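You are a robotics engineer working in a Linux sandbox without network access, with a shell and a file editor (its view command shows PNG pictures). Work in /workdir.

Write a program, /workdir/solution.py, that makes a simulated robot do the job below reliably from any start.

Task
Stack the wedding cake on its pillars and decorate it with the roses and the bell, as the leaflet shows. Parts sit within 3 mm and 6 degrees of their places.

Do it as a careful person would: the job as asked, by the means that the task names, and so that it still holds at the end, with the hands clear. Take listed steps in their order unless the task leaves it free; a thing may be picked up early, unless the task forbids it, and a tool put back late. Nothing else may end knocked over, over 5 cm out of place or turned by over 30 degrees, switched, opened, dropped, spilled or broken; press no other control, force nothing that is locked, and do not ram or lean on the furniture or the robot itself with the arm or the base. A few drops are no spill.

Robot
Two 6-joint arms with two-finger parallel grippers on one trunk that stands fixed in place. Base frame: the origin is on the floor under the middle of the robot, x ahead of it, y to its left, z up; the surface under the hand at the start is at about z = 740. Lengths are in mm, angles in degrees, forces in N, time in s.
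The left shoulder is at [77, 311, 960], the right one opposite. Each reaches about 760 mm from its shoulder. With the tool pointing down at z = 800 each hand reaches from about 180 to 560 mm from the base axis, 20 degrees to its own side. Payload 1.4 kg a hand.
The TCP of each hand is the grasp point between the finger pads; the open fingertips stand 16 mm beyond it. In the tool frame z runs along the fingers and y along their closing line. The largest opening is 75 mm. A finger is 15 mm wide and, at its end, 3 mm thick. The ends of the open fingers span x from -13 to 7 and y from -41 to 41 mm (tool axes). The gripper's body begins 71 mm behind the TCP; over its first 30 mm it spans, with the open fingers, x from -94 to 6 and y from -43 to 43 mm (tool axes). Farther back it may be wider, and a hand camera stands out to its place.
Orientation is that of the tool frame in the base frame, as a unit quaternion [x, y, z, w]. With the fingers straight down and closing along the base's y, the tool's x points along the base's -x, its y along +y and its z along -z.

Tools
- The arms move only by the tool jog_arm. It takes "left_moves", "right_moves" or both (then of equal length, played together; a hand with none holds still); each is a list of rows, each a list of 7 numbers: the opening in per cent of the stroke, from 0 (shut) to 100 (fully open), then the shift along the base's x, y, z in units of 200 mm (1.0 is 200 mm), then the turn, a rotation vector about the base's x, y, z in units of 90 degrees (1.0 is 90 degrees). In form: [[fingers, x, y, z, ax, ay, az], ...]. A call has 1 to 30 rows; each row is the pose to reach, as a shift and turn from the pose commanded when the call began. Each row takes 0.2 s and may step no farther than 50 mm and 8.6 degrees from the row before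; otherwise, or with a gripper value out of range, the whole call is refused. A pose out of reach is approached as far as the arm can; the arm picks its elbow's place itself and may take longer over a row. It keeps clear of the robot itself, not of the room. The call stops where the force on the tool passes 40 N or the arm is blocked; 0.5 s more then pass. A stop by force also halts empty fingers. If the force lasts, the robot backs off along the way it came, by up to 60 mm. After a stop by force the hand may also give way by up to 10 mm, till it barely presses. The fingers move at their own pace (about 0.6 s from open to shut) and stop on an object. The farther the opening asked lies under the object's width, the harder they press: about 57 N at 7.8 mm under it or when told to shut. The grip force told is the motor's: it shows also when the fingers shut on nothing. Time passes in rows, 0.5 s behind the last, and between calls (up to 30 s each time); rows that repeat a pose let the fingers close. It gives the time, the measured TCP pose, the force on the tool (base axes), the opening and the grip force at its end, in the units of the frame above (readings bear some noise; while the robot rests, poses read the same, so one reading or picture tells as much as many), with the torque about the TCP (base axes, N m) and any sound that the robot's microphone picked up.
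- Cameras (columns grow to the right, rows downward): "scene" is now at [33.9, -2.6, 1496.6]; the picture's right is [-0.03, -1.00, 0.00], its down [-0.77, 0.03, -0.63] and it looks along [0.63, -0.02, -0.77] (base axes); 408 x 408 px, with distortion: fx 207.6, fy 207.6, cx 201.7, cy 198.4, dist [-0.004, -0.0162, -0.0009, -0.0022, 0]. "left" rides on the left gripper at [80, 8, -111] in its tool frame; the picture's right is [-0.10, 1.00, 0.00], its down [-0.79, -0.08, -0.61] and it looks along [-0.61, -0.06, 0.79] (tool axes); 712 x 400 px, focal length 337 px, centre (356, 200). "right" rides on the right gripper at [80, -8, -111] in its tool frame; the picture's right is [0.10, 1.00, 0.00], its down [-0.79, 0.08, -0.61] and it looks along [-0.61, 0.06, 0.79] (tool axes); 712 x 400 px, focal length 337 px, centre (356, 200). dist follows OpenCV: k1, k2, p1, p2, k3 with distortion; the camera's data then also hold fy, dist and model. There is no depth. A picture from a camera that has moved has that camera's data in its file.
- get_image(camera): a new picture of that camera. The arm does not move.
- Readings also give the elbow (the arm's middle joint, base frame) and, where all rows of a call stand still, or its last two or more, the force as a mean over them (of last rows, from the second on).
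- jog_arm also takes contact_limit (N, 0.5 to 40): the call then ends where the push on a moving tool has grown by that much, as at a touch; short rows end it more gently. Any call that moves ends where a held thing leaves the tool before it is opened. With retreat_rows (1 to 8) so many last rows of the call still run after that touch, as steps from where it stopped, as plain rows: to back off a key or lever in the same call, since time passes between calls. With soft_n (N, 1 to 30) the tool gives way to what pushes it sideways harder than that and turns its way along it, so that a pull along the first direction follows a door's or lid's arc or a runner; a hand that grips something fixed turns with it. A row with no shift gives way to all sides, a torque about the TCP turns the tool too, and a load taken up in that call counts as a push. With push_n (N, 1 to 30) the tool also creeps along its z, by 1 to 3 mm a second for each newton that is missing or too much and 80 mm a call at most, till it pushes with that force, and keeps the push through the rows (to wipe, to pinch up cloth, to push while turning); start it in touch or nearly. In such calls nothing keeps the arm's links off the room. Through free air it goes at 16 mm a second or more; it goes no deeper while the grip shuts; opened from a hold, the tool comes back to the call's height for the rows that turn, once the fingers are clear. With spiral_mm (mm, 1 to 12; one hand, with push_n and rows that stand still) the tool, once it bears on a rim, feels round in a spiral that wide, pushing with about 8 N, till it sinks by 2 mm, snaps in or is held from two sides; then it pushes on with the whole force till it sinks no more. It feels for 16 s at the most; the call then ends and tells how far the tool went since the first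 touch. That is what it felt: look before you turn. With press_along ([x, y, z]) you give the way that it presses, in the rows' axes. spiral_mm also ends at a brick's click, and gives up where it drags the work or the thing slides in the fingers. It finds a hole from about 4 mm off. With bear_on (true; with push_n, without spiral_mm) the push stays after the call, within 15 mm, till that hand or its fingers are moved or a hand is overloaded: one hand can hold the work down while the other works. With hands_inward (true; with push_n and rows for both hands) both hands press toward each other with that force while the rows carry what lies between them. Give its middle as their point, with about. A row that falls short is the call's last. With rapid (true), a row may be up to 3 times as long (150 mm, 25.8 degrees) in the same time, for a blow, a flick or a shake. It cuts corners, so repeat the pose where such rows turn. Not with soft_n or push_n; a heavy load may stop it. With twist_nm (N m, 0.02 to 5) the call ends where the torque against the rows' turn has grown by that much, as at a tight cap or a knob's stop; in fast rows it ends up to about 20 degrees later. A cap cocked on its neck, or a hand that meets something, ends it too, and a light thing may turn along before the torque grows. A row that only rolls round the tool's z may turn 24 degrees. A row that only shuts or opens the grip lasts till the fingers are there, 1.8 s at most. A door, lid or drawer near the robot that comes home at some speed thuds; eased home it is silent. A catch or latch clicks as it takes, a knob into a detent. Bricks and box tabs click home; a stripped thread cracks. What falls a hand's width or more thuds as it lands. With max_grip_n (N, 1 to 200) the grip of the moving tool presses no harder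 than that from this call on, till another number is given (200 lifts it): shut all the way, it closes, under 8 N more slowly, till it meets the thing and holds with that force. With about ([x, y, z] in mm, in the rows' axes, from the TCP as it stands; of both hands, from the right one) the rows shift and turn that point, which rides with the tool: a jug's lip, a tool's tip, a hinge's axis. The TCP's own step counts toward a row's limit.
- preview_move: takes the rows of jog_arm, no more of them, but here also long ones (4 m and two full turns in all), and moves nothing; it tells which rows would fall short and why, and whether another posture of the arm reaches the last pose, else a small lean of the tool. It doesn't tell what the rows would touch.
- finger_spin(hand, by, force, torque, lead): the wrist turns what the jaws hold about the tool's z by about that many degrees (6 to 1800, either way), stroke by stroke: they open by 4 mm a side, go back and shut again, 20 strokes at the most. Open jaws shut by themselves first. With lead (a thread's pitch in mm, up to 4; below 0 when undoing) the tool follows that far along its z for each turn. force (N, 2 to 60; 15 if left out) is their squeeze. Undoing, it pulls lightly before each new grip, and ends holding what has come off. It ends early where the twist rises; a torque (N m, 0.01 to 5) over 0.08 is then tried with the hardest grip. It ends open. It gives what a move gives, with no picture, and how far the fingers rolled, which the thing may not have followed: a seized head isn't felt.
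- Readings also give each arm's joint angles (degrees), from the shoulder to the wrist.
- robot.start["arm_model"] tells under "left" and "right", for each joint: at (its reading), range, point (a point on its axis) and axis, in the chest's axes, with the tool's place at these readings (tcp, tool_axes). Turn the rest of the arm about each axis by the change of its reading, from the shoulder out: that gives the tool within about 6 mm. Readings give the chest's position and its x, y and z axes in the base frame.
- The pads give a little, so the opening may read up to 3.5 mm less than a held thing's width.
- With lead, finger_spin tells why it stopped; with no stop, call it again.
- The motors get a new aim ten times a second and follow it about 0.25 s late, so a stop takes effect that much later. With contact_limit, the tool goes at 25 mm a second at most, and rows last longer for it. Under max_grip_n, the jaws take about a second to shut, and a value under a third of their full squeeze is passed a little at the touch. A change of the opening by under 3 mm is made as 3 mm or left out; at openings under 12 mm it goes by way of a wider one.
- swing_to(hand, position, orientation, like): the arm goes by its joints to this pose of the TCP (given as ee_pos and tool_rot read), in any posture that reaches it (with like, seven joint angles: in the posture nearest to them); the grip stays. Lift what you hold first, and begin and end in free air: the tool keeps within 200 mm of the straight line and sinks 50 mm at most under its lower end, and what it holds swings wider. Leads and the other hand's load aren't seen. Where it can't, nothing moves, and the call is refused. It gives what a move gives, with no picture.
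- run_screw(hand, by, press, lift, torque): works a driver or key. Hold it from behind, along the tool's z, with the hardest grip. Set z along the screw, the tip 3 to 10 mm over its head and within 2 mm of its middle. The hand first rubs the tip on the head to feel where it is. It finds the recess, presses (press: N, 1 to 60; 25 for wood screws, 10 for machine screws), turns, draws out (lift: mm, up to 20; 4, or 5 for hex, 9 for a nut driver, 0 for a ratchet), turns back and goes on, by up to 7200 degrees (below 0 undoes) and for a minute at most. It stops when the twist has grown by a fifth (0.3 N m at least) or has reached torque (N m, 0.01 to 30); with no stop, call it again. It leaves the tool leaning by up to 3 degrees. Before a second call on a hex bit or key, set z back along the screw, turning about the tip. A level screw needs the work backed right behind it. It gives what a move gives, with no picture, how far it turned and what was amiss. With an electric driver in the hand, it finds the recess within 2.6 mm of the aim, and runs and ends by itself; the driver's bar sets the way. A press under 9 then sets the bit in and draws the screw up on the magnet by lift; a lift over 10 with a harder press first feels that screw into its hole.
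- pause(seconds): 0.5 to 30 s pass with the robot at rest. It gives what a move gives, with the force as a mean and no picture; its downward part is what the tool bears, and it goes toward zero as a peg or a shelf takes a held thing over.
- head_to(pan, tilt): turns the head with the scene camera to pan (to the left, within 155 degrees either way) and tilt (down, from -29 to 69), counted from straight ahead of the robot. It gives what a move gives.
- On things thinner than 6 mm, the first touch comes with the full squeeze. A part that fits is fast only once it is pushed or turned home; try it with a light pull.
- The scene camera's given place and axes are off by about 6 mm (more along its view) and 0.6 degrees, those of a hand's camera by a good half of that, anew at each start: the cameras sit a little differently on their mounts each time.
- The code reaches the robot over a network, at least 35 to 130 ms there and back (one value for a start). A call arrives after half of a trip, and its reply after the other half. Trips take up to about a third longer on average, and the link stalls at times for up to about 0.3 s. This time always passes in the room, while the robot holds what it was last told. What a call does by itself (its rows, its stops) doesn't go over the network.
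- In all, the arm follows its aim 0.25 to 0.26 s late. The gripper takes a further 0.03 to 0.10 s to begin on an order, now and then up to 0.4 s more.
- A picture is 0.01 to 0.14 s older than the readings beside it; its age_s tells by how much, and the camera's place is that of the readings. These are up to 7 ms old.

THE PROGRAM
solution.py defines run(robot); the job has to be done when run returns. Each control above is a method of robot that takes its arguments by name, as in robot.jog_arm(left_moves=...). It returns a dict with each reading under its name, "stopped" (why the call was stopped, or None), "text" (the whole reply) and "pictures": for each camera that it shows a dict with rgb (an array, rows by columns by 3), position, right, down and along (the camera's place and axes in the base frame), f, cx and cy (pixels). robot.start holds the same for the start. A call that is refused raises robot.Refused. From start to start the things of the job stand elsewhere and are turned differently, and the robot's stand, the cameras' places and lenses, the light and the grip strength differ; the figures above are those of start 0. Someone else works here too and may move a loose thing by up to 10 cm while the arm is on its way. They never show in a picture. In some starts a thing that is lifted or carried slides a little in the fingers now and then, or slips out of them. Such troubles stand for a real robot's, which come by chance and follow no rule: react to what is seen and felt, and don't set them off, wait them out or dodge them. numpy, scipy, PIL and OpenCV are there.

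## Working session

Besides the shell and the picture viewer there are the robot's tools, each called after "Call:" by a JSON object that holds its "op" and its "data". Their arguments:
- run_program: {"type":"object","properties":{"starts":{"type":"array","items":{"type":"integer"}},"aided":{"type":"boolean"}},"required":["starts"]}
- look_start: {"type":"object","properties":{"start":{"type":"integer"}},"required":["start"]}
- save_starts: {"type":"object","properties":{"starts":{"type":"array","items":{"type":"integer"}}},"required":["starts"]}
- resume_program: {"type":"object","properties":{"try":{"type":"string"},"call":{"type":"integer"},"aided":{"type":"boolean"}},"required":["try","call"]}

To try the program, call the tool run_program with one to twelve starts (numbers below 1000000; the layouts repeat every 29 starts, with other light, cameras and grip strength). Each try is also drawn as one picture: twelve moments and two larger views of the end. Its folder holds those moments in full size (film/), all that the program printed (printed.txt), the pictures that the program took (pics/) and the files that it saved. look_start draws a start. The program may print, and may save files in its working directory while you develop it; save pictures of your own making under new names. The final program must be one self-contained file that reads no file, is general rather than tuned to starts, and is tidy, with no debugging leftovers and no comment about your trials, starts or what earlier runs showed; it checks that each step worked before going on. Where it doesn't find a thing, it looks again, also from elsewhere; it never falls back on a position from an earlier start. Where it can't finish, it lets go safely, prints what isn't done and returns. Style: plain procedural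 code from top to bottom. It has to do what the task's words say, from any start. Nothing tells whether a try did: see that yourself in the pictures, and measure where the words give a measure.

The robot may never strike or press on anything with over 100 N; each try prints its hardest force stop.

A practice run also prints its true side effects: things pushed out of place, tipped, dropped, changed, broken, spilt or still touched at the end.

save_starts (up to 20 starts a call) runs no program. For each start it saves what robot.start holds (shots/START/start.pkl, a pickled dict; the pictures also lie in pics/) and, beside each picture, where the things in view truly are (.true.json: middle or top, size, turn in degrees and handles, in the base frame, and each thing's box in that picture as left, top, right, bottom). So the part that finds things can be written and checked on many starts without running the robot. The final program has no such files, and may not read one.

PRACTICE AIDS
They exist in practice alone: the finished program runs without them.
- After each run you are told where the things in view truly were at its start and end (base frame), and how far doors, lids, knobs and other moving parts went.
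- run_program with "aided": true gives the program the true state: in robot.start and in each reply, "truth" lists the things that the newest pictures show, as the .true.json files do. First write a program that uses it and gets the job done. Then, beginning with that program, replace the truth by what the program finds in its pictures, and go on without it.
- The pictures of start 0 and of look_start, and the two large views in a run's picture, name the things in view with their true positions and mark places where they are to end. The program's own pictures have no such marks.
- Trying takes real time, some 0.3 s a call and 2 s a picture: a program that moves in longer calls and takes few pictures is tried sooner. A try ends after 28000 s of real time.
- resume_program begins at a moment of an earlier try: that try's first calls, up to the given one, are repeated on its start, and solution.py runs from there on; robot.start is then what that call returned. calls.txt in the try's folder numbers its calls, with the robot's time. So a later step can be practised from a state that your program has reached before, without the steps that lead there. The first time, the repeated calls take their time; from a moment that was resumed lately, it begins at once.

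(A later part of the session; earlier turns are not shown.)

View /workdir/tmp/m.png

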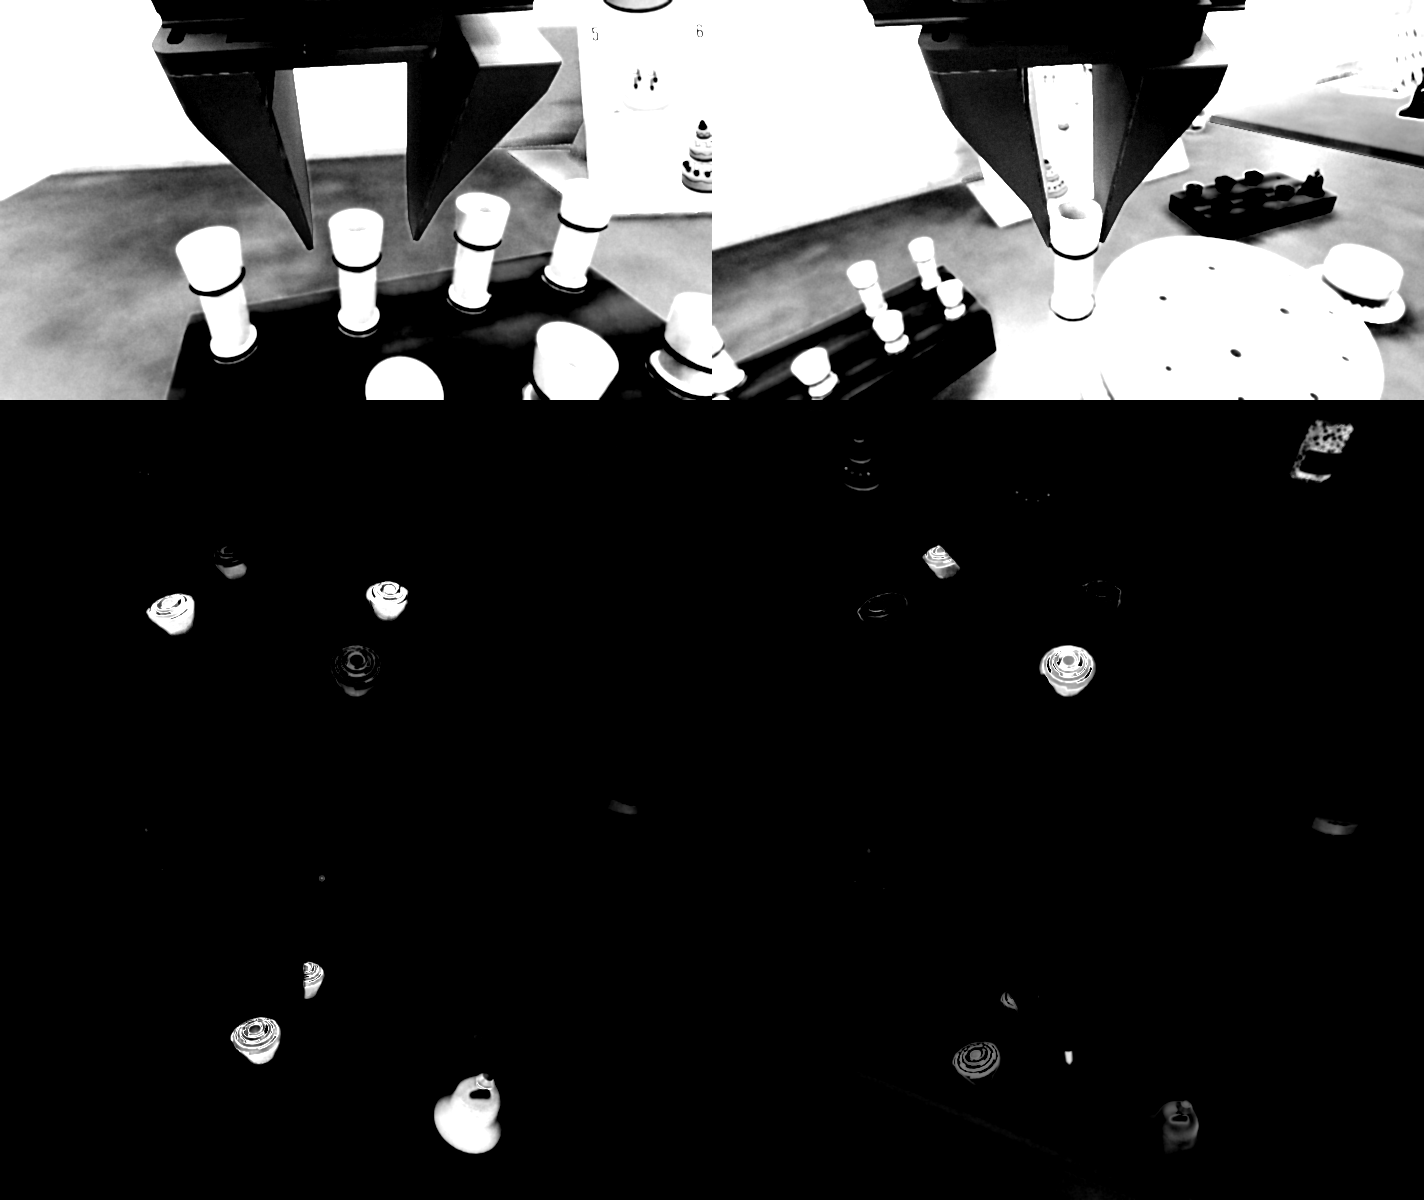

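```bash
cd /workdir; ls; ls dev tmp; wc -l dev/*.py; cat dev/core.py
```

```text
dev
pics
runs
shots
solution.py
start0
tmp
dev:
an_cal.py
an_cal2.py
an_n.py
an_ramp.py
an_tip.py
cal.py
core.py
dbg.py
geo.py
ld.py
lib0.py
lib1.py
mk.sh
mont.py
parts.py
views.py

tmp:
a.py
all.png
b.py
cr.py
m.png
m2.png
s0.png
views.pkl
z.py
   67 dev/an_cal.py
   39 dev/an_cal2.py
   22 dev/an_n.py
   12 dev/an_ramp.py
   42 dev/an_tip.py
   47 dev/cal.py
  302 dev/core.py
   62 dev/dbg.py
   42 dev/geo.py
    6 dev/ld.py
   32 dev/lib0.py
   73 dev/lib1.py
   14 dev/mont.py
   47 dev/parts.py
   15 dev/views.py
  822 total
import cv2
import numpy as np
from scipy.optimize import least_squares
from scipy.spatial.transform import Rotation

TABLE = 740.0
UP = np.array([0.0, 0.0, 1.0])
JOINTS = [0, 1, 3, 4, 5, 6]
FINGER_TIP = np.array([5.8, 39.2, 14.6])
BOTTOM_TOP = 816.5
PILLAR_HOLES = [(32.5, 32.5), (32.5, -32.5), (-32.5, -32.5), (-32.5, 32.5)]
ROSE_HOLES = [(-80 * np.cos(a), 80 * np.sin(a)) for a in np.radians([80, 48, 16, -16, -48, -80])]
BOTTOM_HOLES = np.array([(x, y, 0.0) for x, y in PILLAR_HOLES + ROSE_HOLES])


class Failed(Exception):
    """A step could not be done."""


def turn(vector):
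    return cv2.Rodrigues(np.asarray(vector, float))[0]


def turn_of(matrix):
    return Rotation.from_matrix(matrix).as_rotvec()


def spin(degrees):
    return turn([0, 0, np.radians(degrees)])


def tidy(matrix):
    u, _, vt = np.linalg.svd(matrix)
    return u @ vt


def attitude(heading, pitch, roll=0.0):
    """Tool axes: fingers down, swung forward by pitch, rolled about themselves, facing heading."""
    return spin(heading) @ turn([0, np.radians(180 - pitch), 0]) @ spin(roll)


def norm(vector):
    return float(np.linalg.norm(vector))


# ---------------------------------------------------------------- arm model

def new_arm(robot, side):
    model = robot.start["arm_model"][side]
    chest = np.array(robot.start["chest position"], float)
    axes = np.array(model["axis"])[JOINTS]
    s = 1 if side == "left" else -1
    arm = {
        "robot": robot, "side": side, "sign": s,
        "zero": np.radians(np.array(model["at"])[JOINTS]),
        "range": np.radians(np.array(model["range"])[JOINTS]),
        "points": np.array(model["point"])[JOINTS] + chest,
        "axes": axes / np.linalg.norm(axes, axis=1)[:, None],
        "tcp": np.array(model["tcp"]) + chest,
        "tool": tidy(np.array(model["tool_axes"]).T),
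        "mount": np.array([80.5, 7.9 * s, -111.1]),
        "mount_axes": tidy(np.array([[-0.0975 * s, -0.787, -0.609], [0.995, -0.0768 * s, -0.0597 * s], [0, -0.612, 0.791]])),
        "lens": np.array([80.5, 7.9 * s, -111.1]),
        "errors": np.r_[np.zeros(6), 0, 0.05, 0, 0.45, 0.6, 0.4, np.zeros(3)],
        "opening": 75.0,
    }
    take_reading(arm, robot.start)
    arm["aim"] = arm["read"]
    return arm


def take_reading(arm, reply):
    side = arm["side"]
    arm["read"] = (np.array(reply[side + "_ee_pos"], float), Rotation.from_quat(reply[side + "_tool_rot"]).as_matrix())
    arm["q"] = np.radians(np.array(reply[side + "_joint angles"])[JOINTS])
    arm["width"] = reply[side + "_width"]
    arm["force"] = np.array(reply[side + "_force"], float)


def chain(arm, q):
    """Tool place and axes, and each joint's axis and point, at joint angles q."""
    rot, shift, axes, points = np.eye(3), np.zeros(3), [], []
    for axis, point, angle in zip(arm["axes"], arm["points"], q - arm["zero"]):
        axes.append(rot @ axis)
        points.append(rot @ point + shift)
        step = turn(axis * angle)
        shift = rot @ (point - step @ point) + shift
        rot = rot @ step
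    return rot @ arm["tcp"] + shift, rot @ arm["tool"], np.array(axes), np.array(points)


def solve(arm, place, rot, start=None, margin=2.5):
    """Joint angles for a tool pose, or None where it is out of reach."""
    q = (arm["q"] if start is None else start).copy()
    low, high = arm["range"][:, 0] + np.radians(margin), arm["range"][:, 1] - np.radians(margin)
    for _ in range(50):
        p, r, axes, points = chain(arm, q)
        miss = np.r_[place - p, 200 * turn_of(rot @ r.T)]
        if norm(miss) < 0.05:
            return q
        jac = np.vstack([np.cross(axes, p - points).T, 200 * axes.T])
        step = np.linalg.solve(jac.T @ jac + 25 * np.eye(6), jac.T @ miss)
        q = np.clip(q + step * min(1, 0.4 / np.abs(step).max()), low, high)
    return None


def error_terms(arm, q):
    """How the joints' offsets and their flex under gravity shift and turn the tool."""
    p, r, axes, points = chain(arm, q)
    masses = [(1.5, (points[1] + points[2]) / 2), (1.0, (points[2] + points[3]) / 2),
              (0.45, points[4]), (0.4, points[5]), (0.75, p + r @ [-35, 0, -95])]
    torque = np.array([sum(axes[i] @ np.cross(at - points[i], -0.00981 * kg * UP) for kg, at in masses[max(i - 1, 0):])
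                       for i in range(6)])
    jac = np.radians(np.vstack([np.cross(axes, p - points).T, axes.T]))
    return np.hstack([jac, jac * torque])


def true_pose(arm, read=None, terms=None, errors=None):
    place, rot = arm["read"] if read is None else read
    terms = error_terms(arm, arm["q"]) if terms is None else terms
    off = terms @ (arm["errors"] if errors is None else errors)[:12]
    return place + off[:3], turn(off[3:]) @ rot


def to_reading(arm, place, rot):
    """The reading, and its joint angles, at which the tool truly has this pose."""
    q = solve(arm, place, rot, margin=0)
    if q is None:
        return None
    off = error_terms(arm, q) @ arm["errors"][:12]
    place, rot = place - off[:3], turn(-off[3:]) @ rot
    q = solve(arm, place, rot, q)
    return None if q is None else (place, rot, q)


# ---------------------------------------------------------------- moving

def play_together(arms, paths, **options):
    """Send each tool through its poses, one a row. Returns why they stopped, or None."""
    for first in range(0, len(paths[0]), 30):
        parts = [path[first:first + 30] for path in paths]
        moves = {}
        for arm, part in zip(arms, parts):
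            place, rot = arm["aim"]
            rows = [[arm["opening"] / 0.75, *((p - place) / 200), *(turn_of(r @ rot.T) / (np.pi / 2))] for p, r in part]
            moves[arm["side"] + "_moves"] = np.array(rows).tolist()
        reply = arms[0]["robot"].jog_arm(**moves, **options)
        for arm, part in zip(arms, parts):
            take_reading(arm, reply)
            arm["aim"] = part[-1]
        if reply["stopped"] or any(norm(arm["aim"][0] - arm["read"][0]) > 40 for arm in arms):
            for arm in arms:
                arm["aim"] = arm["read"]
            return reply["stopped"] or "fell short"
    return None


def play(arm, poses, **options):
    return play_together([arm], [poses], **options)


def line(start, end, step):
    (p0, r0), (p1, r1) = start, end
    swing = turn_of(r1 @ r0.T)
    count = int(max(1, np.ceil(norm(p1 - p0) / step), np.ceil(np.degrees(norm(swing)) / min(7, step / 2))))
    return [(p0 + (p1 - p0) * k / count, turn(swing * k / count) @ r0) for k in range(1, count + 1)]


def move(arm, place, rot, step=30.0, **options):
    """Straight move to a true pose."""
    goal = to_reading(arm, np.asarray(place, float), rot)
    if goal is None:
        raise Failed("the %s arm cannot reach %s" % (arm["side"], np.round(place)))
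    poses = line(arm["aim"], goal[:2], step)
    return play(arm, poses + poses[-1:], **options)


def travel(arm, place, rot, step=35.0):
    """Move by the joints to a true pose, sinking on the way no lower than the lower end."""
    goal = to_reading(arm, np.asarray(place, float), rot)
    if goal is None:
        raise Failed("the %s arm cannot reach %s" % (arm["side"], np.round(place)))
    start = solve(arm, *arm["aim"], margin=0)
    start = arm["q"] if start is None else start
    floor = min(arm["aim"][0][2], goal[0][2])
    poses, last = [], arm["aim"]
    for share in np.linspace(0, 1, 121)[1:]:
        p, r = chain(arm, start + (goal[2] - start) * (1 - np.cos(np.pi * share)) / 2)[:2]
        p[2] = max(p[2], floor)
        if share == 1 or norm(p - last[0]) > step * min(1, 0.3 + 2 * share, 2.3 - 2 * share) or np.degrees(norm(turn_of(r @ last[1].T))) > 5.5:
            poses += line(last, (p, r), 48)
            last = (p, r)
    return play(arm, poses + poses[-1:])


def shift(arm, by, step=10.0, **options):
    poses = line(arm["aim"], (arm["aim"][0] + by, arm["aim"][1]), step)
    return play(arm, poses + poses[-1:], **options)


def set_fingers(arm, opening, rows=3, **options):
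    arm["opening"] = opening
    return play(arm, [arm["aim"]] * rows, **options)


# ---------------------------------------------------------------- cameras

def look(arm):
    """A picture of the hand's camera with the true poses of tool and camera."""
    picture = arm["robot"].get_image(camera=arm["side"])["pictures"][arm["side"]]
    rot = tidy(np.c_[picture["right"], picture["down"], picture["along"]]) @ arm["mount_axes"].T
    view = {"rgb": picture["rgb"].astype(np.float32), "f": picture["f"],
            "middle": np.array([picture["cx"], picture["cy"]]) - 0.5,
            "read": (picture["position"] - rot @ arm["mount"], rot), "terms": error_terms(arm, arm["q"])}
    return placed(arm, view, arm["errors"])


def placed(arm, view, errors):
    place, rot = true_pose(arm, view["read"], view["terms"], errors)
    return dict(view, tool=(place, rot), at=place + rot @ arm["lens"], axes=rot @ arm["mount_axes"] @ turn(np.radians(errors[12:])))


def project(view, points):
    local = (np.asarray(points, float) - view["at"]) @ view["axes"]
    return local[..., :2] / local[..., 2:] * view["f"] + view["middle"]


def rays(view, pixels):
    flat = (np.asarray(pixels, float) - view["middle"]) / view["f"]
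    return np.concatenate([flat, np.ones_like(flat[..., :1])], axis=-1) @ view["axes"].T


def on_level(view, pixels, height):
    ray = rays(view, pixels)
    return view["at"] + ray * (height - view["at"][2]) / ray[..., 2:]


def dark_spots(view):
    """Middles of small dark spots on an even, bright ground."""
    grey = view["rgb"].mean(2)
    ground = cv2.morphologyEx(cv2.GaussianBlur(grey, (0, 0), 1), cv2.MORPH_CLOSE, np.ones((33, 33)))
    count, labels, boxes, _ = cv2.connectedComponentsWithStats((grey < 0.72 * ground).astype(np.uint8))
    spots = []
    for i in range(1, count):
        x, y, w, h, area = boxes[i]
        if area < max(10, 0.55 * w * h) or max(w, h) > 32 or min(x, y) < 5 or x + w + 5 > grey.shape[1] or y + h + 5 > grey.shape[0]:
            continue
        window = np.s_[y - 5:y + h + 5, x - 5:x + w + 5]
        spot = (labels[window] == i).astype(np.uint8)
        ring = grey[window][cv2.dilate(spot, np.ones((9, 9))) > cv2.dilate(spot, np.ones((5, 5)))]
        if ring.mean() < 110 or ring.std() > 0.06 * ring.mean():
            continue
        weight = np.clip((0.85 - grey[window] / ring.mean()) / 0.25, 0, 1) * cv2.dilate(spot, np.ones((5, 5)))
        moments = cv2.moments(weight.astype(np.float32))
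        if moments["m00"] > 6:
            spots.append((x - 5 + moments["m10"] / moments["m00"], y - 5 + moments["m01"] / moments["m00"]))
    return np.array(spots).reshape(-1, 2)


def match(found, pattern, near, yaw, reach, swing, slack=3.5):
    """Pair found points (x, y) with a rigid pattern lying near the given place and yaw."""
    found = np.asarray(found)[:, 0] + 1j * np.asarray(found)[:, 1]
    pattern = pattern[:, 0] + 1j * pattern[:, 1]
    best, best_score = None, 0
    for i, j in zip(*np.triu_indices(len(found), 1)):
        for a, b in zip(*np.nonzero(~np.eye(len(pattern), dtype=bool))):
            factor = (found[j] - found[i]) / (pattern[b] - pattern[a])
            middle = found[i] - factor * pattern[a]
            away, turned = abs(middle - complex(*near[:2])), abs(np.angle(factor * np.exp(-1j * np.radians(yaw)), deg=True))
            if abs(abs(factor) - 1) > 0.1 or away > reach or turned > swing:
                continue
            gaps = np.abs(found[:, None] - middle - factor * pattern)
            score = np.clip(1.5 - gaps.min(0) / slack, 0, 1).sum() - 0.2 * (away / reach + turned / swing)
            if score > best_score:
                best_score = score
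                best = ([(gaps[:, k].argmin(), k) for k in range(len(pattern)) if gaps[:, k].min() < 1.5 * slack],
                        np.array([middle.real, middle.imag]), np.angle(factor, deg=True))
    return best


def finger_tips(bright):
    """Where the tips of the two open fingers show in a picture."""
    tips = []
    for left in (215, 395):
        window = bright[115:235, left:left + 105]
        _, labels = cv2.connectedComponents((window < np.percentile(window[-25:], 25) + 30).astype(np.uint8))
        rows, columns = np.nonzero(labels == np.bincount(labels[-1][labels[-1] > 0]).argmax())
        y, x = rows.min() + 115, int(round(columns[rows <= rows.min() + 1].mean())) + left
        patch = bright[y - 6:y + 12, x - 12:x + 13]
        level = (np.median(patch[:4]) + np.median(patch[10:14, 11:14])) / 2
        rows, columns = np.nonzero(cv2.resize(patch, None, fx=8, fy=8, interpolation=cv2.INTER_CUBIC) < level)
        tips.append(((columns[:1024].mean() + 0.5) / 8 + x - 12.5, (rows[:1024].mean() + 0.5) / 8 + y - 6.5))
    return np.array(tips)


def find_lens(arm, views):
    """The camera's place on the gripper, from where it sees the open fingertips."""
    tips = finger_tips(np.median([view["rgb"].max(2) for view in views], axis=0))
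    lines = rays(dict(views[0], axes=arm["mount_axes"]), tips)
    across = [np.eye(3) - np.outer(ray, ray) / (ray @ ray) for ray in lines]
    ends = [FINGER_TIP * [1, -1, 1], FINGER_TIP]
    arm["lens"] = np.linalg.solve(across[0] + across[1], across[0] @ ends[0] + across[1] @ ends[1])
```

```bash
cd /workdir; cat dev/cal.py dev/parts.py dev/dbg.py dev/mk.sh
```

```text
def calibrate(arms, cake, yaw):
    """Fit both arms' errors to pictures of the bottom tier's holes. Returns the tier's place and yaw."""
    sightings = []
    for arm in arms:
        s, views = arm["sign"], []
        set_fingers(arm, 75, rows=1)
        for x, y, z, heading, pitch in [(-20, 90, 950, -70, 15), (-30, 80, 885, -65, 30), (-50, 30, 920, -30, 10), (-60, 0, 880, 0, 18), (-80, 30, 910, 15, 5)]:
            place = np.array([cake[0] + x, cake[1] + s * y, z])
            pitch = next(p for p in range(pitch, 60, 4) if to_reading(arm, place, attitude(s * heading, p)))
            travel(arm, place, attitude(s * heading, pitch))
            views.append(look(arm))
        travel(arm, [300, s * 330, 980], attitude(0, 10))
        find_lens(arm, views)
        for view in views:
            view = placed(arm, view, arm["errors"])
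            spots = dark_spots(view)
            pairing = match(on_level(view, spots, BOTTOM_TOP), BOTTOM_HOLES, cake, yaw, 40, 40)
            if pairing and len(pairing[0]) >= 4:
                seen, holes = np.array(pairing[0]).T
                sightings.append((arms.index(arm), view, spots[seen], holes))
        if sum(sighting[0] == arms.index(arm) for sighting in sightings) < 4:
            print("few", [(s[0], len(s[3])) for s in sightings])
            return None
    prior = np.r_[arms[0]["errors"], arms[1]["errors"], cake[:2], yaw]
    spread = np.r_[np.tile(np.r_[[0.6, 1, 1, 1, 1, 2], 0.01, 0.04, 0.05, 0.2, 0.4, 0.4, [0.3] * 3], 2), 5, 5, 3]
    play_spread = np.r_[0.7, 0.7, 0.3, np.radians([0.1, 0.1, 0.25])]

    def misfit(x):
        values = prior + x[:33] * spread
        holes = BOTTOM_HOLES @ spin(values[32]).T + [values[30], values[31], BOTTOM_TOP]
        parts = [x]
        for (k, view, spots, which), loose in zip(sightings, x[33:].reshape(-1, 6) * play_spread):
            view = placed(arms[k], view, values[15 * k:15 * k + 15])
            view = dict(view, at=view["at"] + loose[:3], axes=turn(loose[3:]) @ view["axes"])
            parts.append((project(view, holes[which]) - spots).ravel() / 0.3)
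        return np.concatenate(parts)

    fit = least_squares(misfit, np.zeros(33 + 6 * len(sightings)), loss="soft_l1", f_scale=2, max_nfev=15)
    values = prior + fit.x[:33] * spread
    if fit.cost > 100:
        print("bad", fit.cost)
        return None
    arms[0]["errors"], arms[1]["errors"] = values[:15], values[15:30]
    print("cal", [(s[0], len(s[3])) for s in sightings], fit.cost, values[30:], "\n", values[:15], arms[0]["lens"], "\n", values[15:30], arms[1]["lens"])
    return np.array([values[30], values[31], BOTTOM_TOP]), values[32]


# ---------------------------------------------------------------- pillars, roses and bell in pictures

def pillar_profile(spike, height):
    return [(-spike, 1.2), (8 - spike, 3.7), (0, 3.7), (0, 10), (4, 10), (4, 7.5), (height - 16, 7.5), (height - 16, 10), (height, 10)]


ROSE_PROFILE = [(-22, 0.6), (-18, 2.3), (0, 2.3), (0, 7), (8, 11), (19, 14), (22, 9)]
BELL_PROFILE = [(-22, 0.6), (-18, 2.3), (0, 2.3), (0, 17), (3, 16.5), (10, 12.5), (22, 10.5), (28, 8), (31, 3), (33, 3), (36, 4.3), (39, 2)]
PARTS = {
    "tall pillar": {"profile": pillar_profile(44, 50), "rings": (3.5, 34), "colour": (0, 0), "spread": 0.3},
    "short pillar": {"profile": pillar_profile(33, 30), "rings": (3.5, 14), "colour": (0, 0), "spread": 0.3},
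    "red rose": {"profile": ROSE_PROFILE, "rings": (), "colour": (1.3, 0), "spread": 0.9},
    "pink rose": {"profile": ROSE_PROFILE, "rings": (), "colour": (0.55, 0.2), "spread": 0.5},
    "yellow rose": {"profile": ROSE_PROFILE, "rings": (), "colour": (0.1, -1.4), "spread": 0.8},
    "bell": {"profile": BELL_PROFILE, "rings": (), "colour": (0.3, -1.4), "spread": 0.8},
}
STEM = {"colour": (-0.4, -0.9), "spread": 0.7}


def likeness(view, part):
    """How near each pixel's colour is to the part's, from 0 to 1."""
    rgb = np.log(cv2.GaussianBlur(view["rgb"], (0, 0), 0.7) / view["white"] + 8)
    redness, blueness = rgb[..., 0] - rgb[..., 1], np.maximum(rgb[..., 2] - rgb[..., 1], -1.4)
    near = 1 - np.hypot(np.minimum(redness, 1.3) - part["colour"][0], blueness - part["colour"][1]) / part["spread"]
    return np.clip(1.5 * near, 0, 1) * np.clip((view["rgb"].max(2) - 45) / 50, 0, 1)


def silhouette(view, part, seat, axis, planted, corner, size, zoom):
    """The part as the camera would see it, in a window of the picture."""
    side = np.cross(axis, view["at"] - seat)
    side /= norm(side)
    angles = np.linspace(0, 2 * np.pi, 32, endpoint=False)
    circle = np.outer(np.cos(angles), side) + np.outer(np.sin(angles), np.cross(side, axis))

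    def ring(height, radius):
        pixels = (project(view, seat + height * axis + radius * circle) - corner + 0.5) * zoom - 0.5
        return np.round(pixels * 16).astype(np.int32)

    canvas = np.zeros((size[1] * zoom, size[0] * zoom), np.uint8)
    rings = [ring(*point) for point in part["profile"][3 if planted else 0:]]
    for lower, upper in zip(rings, rings[1:]):
        cv2.fillConvexPoly(canvas, cv2.convexHull(np.vstack([lower, upper])), 1, shift=4)
    for height in part["rings"]:
        cv2.fillPoly(canvas, [np.vstack([ring(height + 0.8, 10.4)[:17], ring(height - 0.8, 10.4)[16::-1]])], 0, shift=4)
    return canvas


# ======== dev logging
import pickle, base64, copy
np.set_printoptions(suppress=True, linewidth=200, precision=2)
LOG = []
CALLS = [0]
MARKS = {}
class Counted:
    def __init__(s, robot): s.r = robot; s.start = robot.start
    def __getattr__(s, n):
        if n == 'Refused': return s.r.Refused
        def f(**k):
            out = getattr(s.r, n)(**k)
            CALLS[0] += 1
            return out
        return f
_look, _play = look, play_together
def look(arm, tag=None):
    v = _look(arm)
    LOG.append(dict(kind='view', call=CALLS[0], side=arm['side'], tag=tag, width=arm['width'], lens=arm['lens'].copy(), view=dict(v, rgb=v['rgb'].astype(np.uint8))))
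    return v
def play_together(arms, paths, **o):
    r = _play(arms, paths, **o)
    for arm, poses in zip(arms, paths):
        LOG.append(dict(kind='play', call=CALLS[0], side=arm['side'], aim=poses[-1], read=arm['read'], q=arm['q'], force=arm['force'], width=arm['width'], stop=r, true=true_pose(arm)))
    if r: print('STOP', r)
    return r
def mark(name, L, R, **state):
    play(L, [L['aim']])
    MARKS[name] = copy.deepcopy(dict(call=CALLS[0], L=dict(L, robot=None), R=dict(R, robot=None), state=state))
    print('MARK', name, CALLS[0])
def restore(robot):
    m = pickle.loads(base64.b64decode(STATE))
    m['L']['robot'] = m['R']['robot'] = robot
    CALLS[0] = m['call']
    return m['L'], m['R'], m['state']
def save(**k):
    pickle.dump(dict(log=LOG, marks=MARKS, **k), open('log.pkl', 'wb'))
def show(arm, t=''):
    p, r = true_pose(arm)
    print(t, arm['side'], 'true', p.round(1), 'lag', (arm['read'][0] - arm['aim'][0]).round(1), np.degrees(turn_of(arm['read'][1] @ arm['aim'][1].T)).round(1), 'F', arm['force'], 'w', arm['width'], 'q', np.degrees(arm['q']).round())
def truth(robot, camera='scene'):
    return robot.get_image(camera=camera).get('truth')
def thing(robot, name, camera='scene'):
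    r = [t for t in truth(robot, camera) if t['name'] == name]
    return r[0] if r else None
def dev_start(robot):
    L, R = new_arm(robot, 'left'), new_arm(robot, 'right')
    travel(R, [300, -400, 980], attitude(0, 10))
    for _ in range(3):
        t = thing(robot, 'bottom tier')
        r = calibrate([R, L], np.array(t['centre'][:2]), t['yaw'] + 90)
        if r: return L, R, r[0], r[1]
def tr(arm, p, a, tag=None):
    try:
        travel(arm, p, a); show(arm)
        if tag: return look(arm, tag)
    except Failed as e: print(e)
def run(robot):
    try: experiment(Counted(robot))
    finally: save()
#!/bin/bash
# mk.sh [run mark] < experiment
cd /workdir
cat ${PARTS:-dev/core.py dev/cal.py} dev/dbg.py > solution.py
if [ -n "$1" ]; then python3 -c "
import pickle,base64,sys
m=pickle.load(open('/workdir/runs/$1/log.pkl','rb'))['marks']['$2']
print('STATE=%r'%base64.b64encode(pickle.dumps(m)))
print('resume at call',m['call'],file=sys.stderr)" >> solution.py; fi
cat >> solution.py
```

```bash
cd /workdir; cat dev/geo.py dev/ld.py dev/views.py dev/mont.py tmp/cr.py
```

```text
import sys,json; sys.path.insert(0,'/workdir/dev')
from ld import *
exec(open('/workdir/dev/core.py').read())
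def things(n):
    T=json.load(open(f'/workdir/shots/{n}/pics/000_scene.true.json'))
    return T if isinstance(T,list) else T.get('things',T)
def named(n): return {t['name']:t for t in things(n)}
def body_pts(s):
    P=[(x,y,z,0) for x in (-94,-70,-44,-20,6) for y in (-43,-20,0,20,43) for z in (-71,-101)]
    P+=[(x,y,z,0) for x in (-55,-25,6) for y in (-63,63) for z in (-53,-72)]
    P+=[(-44,0,z,35) for z in (-110,-140,-170)]+[(88,8*s,-120,27),(45,0,-130,10)]
    return np.array(P,float)
def arm_pts(arm,q):
    p,r,ax,pts=chain(arm,q); B=body_pts(arm['sign'])
    P=[np.c_[p+B[:,:3]@r.T,B[:,3]]]
    P.append([np.r_[pts[4]+15*ax[4],42]]+[np.r_[pts[3]+(pts[2]-pts[3])*t,40] for t in np.linspace(0,1,6)])
    return np.vstack(P)
def cyl(P,c,r,top): return np.hypot(np.maximum(np.hypot(P[:,0]-c[0],P[:,1]-c[1])-r,0),np.maximum(P[:,2]-top,0))-P[:,3]
def box(P,c,yaw,hx,hy,lo,top):
    l=(P[:,:3]-[c[0],c[1],0])@spin(yaw)
    return np.linalg.norm(np.c_[np.maximum(abs(l[:,0])-hx,0),np.maximum(abs(l[:,1])-hy,0),np.maximum(np.maximum(l[:,2]-top,lo-l[:,2]),0)],axis=1)-P[:,3]
def clear(P,T):
    b=T['bottom tier']['centre']; k=T['pillar rack']
    d={'t':(P[:,2]-P[:,3]-740).min(),'b':min(cyl(P,b,100,817).min(),cyl(P,b,95,840).min(),cyl(P,b,56,866).min(),cyl(P,b,118,747).min()),
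       'r':min(box(P,k['centre'],k['yaw']+90,50,105,700,790).min(),box(P,k['centre'],k['yaw']+90,37,90,700,820).min()),'s':box(P,[0,0],0,165,430,798,856).min()}
    return d
def reach(arm,p,r):
    s=arm['sign']
    for q in ([-30*s,45,120,20,60,0],[20*s,50,90,30,90,90],[20*s,50,90,30,90,-90]):
        arm['q']=np.radians(q); g=to_reading(arm,p,r)
        if g: return g
def scene(n):
    T=named(n)
    if 'pillar rack' not in T:
        ps=[t for t in things(n) if 'pillar' in t['name']]; T['pillar rack']=dict(centre=np.mean([t['centre'] for t in ps],0),yaw=ps[0]['yaw'])
    return T
def ok(arm,p,r,T,m=3):
    g=reach(arm,p,r)
    if not g: return '.'
    d=clear(arm_pts(arm,g[2]),T); d['t']+=4; k=min(d,key=d.get)
    return k if d[k]<m else '#'
L,R=new_arm(Fake(0),'left'),new_arm(Fake(0),'right')
import sys,pickle
import numpy as np
np.set_printoptions(suppress=True,linewidth=200,precision=2)
def load(run): return pickle.load(open(f'/workdir/runs/{run}/log.pkl','rb'))
class Fake:
    def __init__(s,n=0): s.start=pickle.load(open(f'/workdir/shots/{n}/start.pkl','rb'))
import sys; sys.path.insert(0,'/workdir/dev')
from ld import *
import cv2
# views.py run cols scale tagregex [first last] 
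import re
run,cols,scale,rx=sys.argv[1],int(sys.argv[2]),float(sys.argv[3]),sys.argv[4]
V=[(i,l) for i,l in enumerate([l for l in load(run)['log'] if l['kind']=='view']) if re.search(rx,'%s %s'%(l['side'],l['tag']))]
if len(sys.argv)>5: V=[v for v in V if int(sys.argv[5])<=v[0]<=int(sys.argv[6])]
ims=[]
for i,l in V:
    im=l['view']['rgb'][::-1,::-1,::-1].copy()
    im=cv2.resize(im,None,fx=scale,fy=scale,interpolation=cv2.INTER_CUBIC if scale>1 else cv2.INTER_AREA)
    cv2.putText(im,'%d %s %s'%(i,l['side'],l['tag']),(4,14),0,0.5,(255,0,0),1); ims.append(im)
while len(ims)%cols: ims.append(np.zeros_like(ims[0]))
cv2.imwrite('/workdir/tmp/m.png',np.vstack([np.hstack(ims[i:i+cols]) for i in range(0,len(ims),cols)]))
import sys,cv2,numpy as np
# usage: mont.py out cols scale rot files...
out,cols,scale,rot=sys.argv[1],int(sys.argv[2]),float(sys.argv[3]),int(sys.argv[4])
ims=[]
for f in sys.argv[5:]:
    im=cv2.imread(f)
    if rot: im=im[::-1,::-1]
    im=cv2.resize(im,None,fx=scale,fy=scale,interpolation=cv2.INTER_CUBIC if scale>1 else cv2.INTER_AREA)
    cv2.putText(im,f.split('/')[-1][:-4],(4,14),0,0.5,(255,0,0),1)
    ims.append(im)
H=max(i.shape[0] for i in ims);W=max(i.shape[1] for i in ims)
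ims=[cv2.copyMakeBorder(i,0,H-i.shape[0],0,W-i.shape[1],0) for i in ims]
while len(ims)%cols: ims.append(np.zeros_like(ims[0]))
cv2.imwrite(out,np.vstack([np.hstack(ims[i:i+cols]) for i in range(0,len(ims),cols)]))
def cradle(c,z,h,p,inward=np.zeros(3)):
    r=attitude(h,p)
    return np.r_[c[:2],z]-61.5*spin(h)[:,0]-r@[-7,0,11.]+inward,r
def both(arms,goals,step):
    paths=[]
    G=[to_reading(a,*g)[:2] for a,g in zip(arms,goals)]
    n=max(len(line(a['aim'],g,step)) for a,g in zip(arms,G))
    for a,(p1,r1) in zip(arms,G):
        p0,r0=a['aim']; sw=turn_of(r1@r0.T)
        paths.append([(p0+(p1-p0)*min(k,n)/n,turn(sw*min(k,n)/n)@r0) for k in range(1,n+2)])
    play_together(arms,paths)
    for a in arms: show(a)
```

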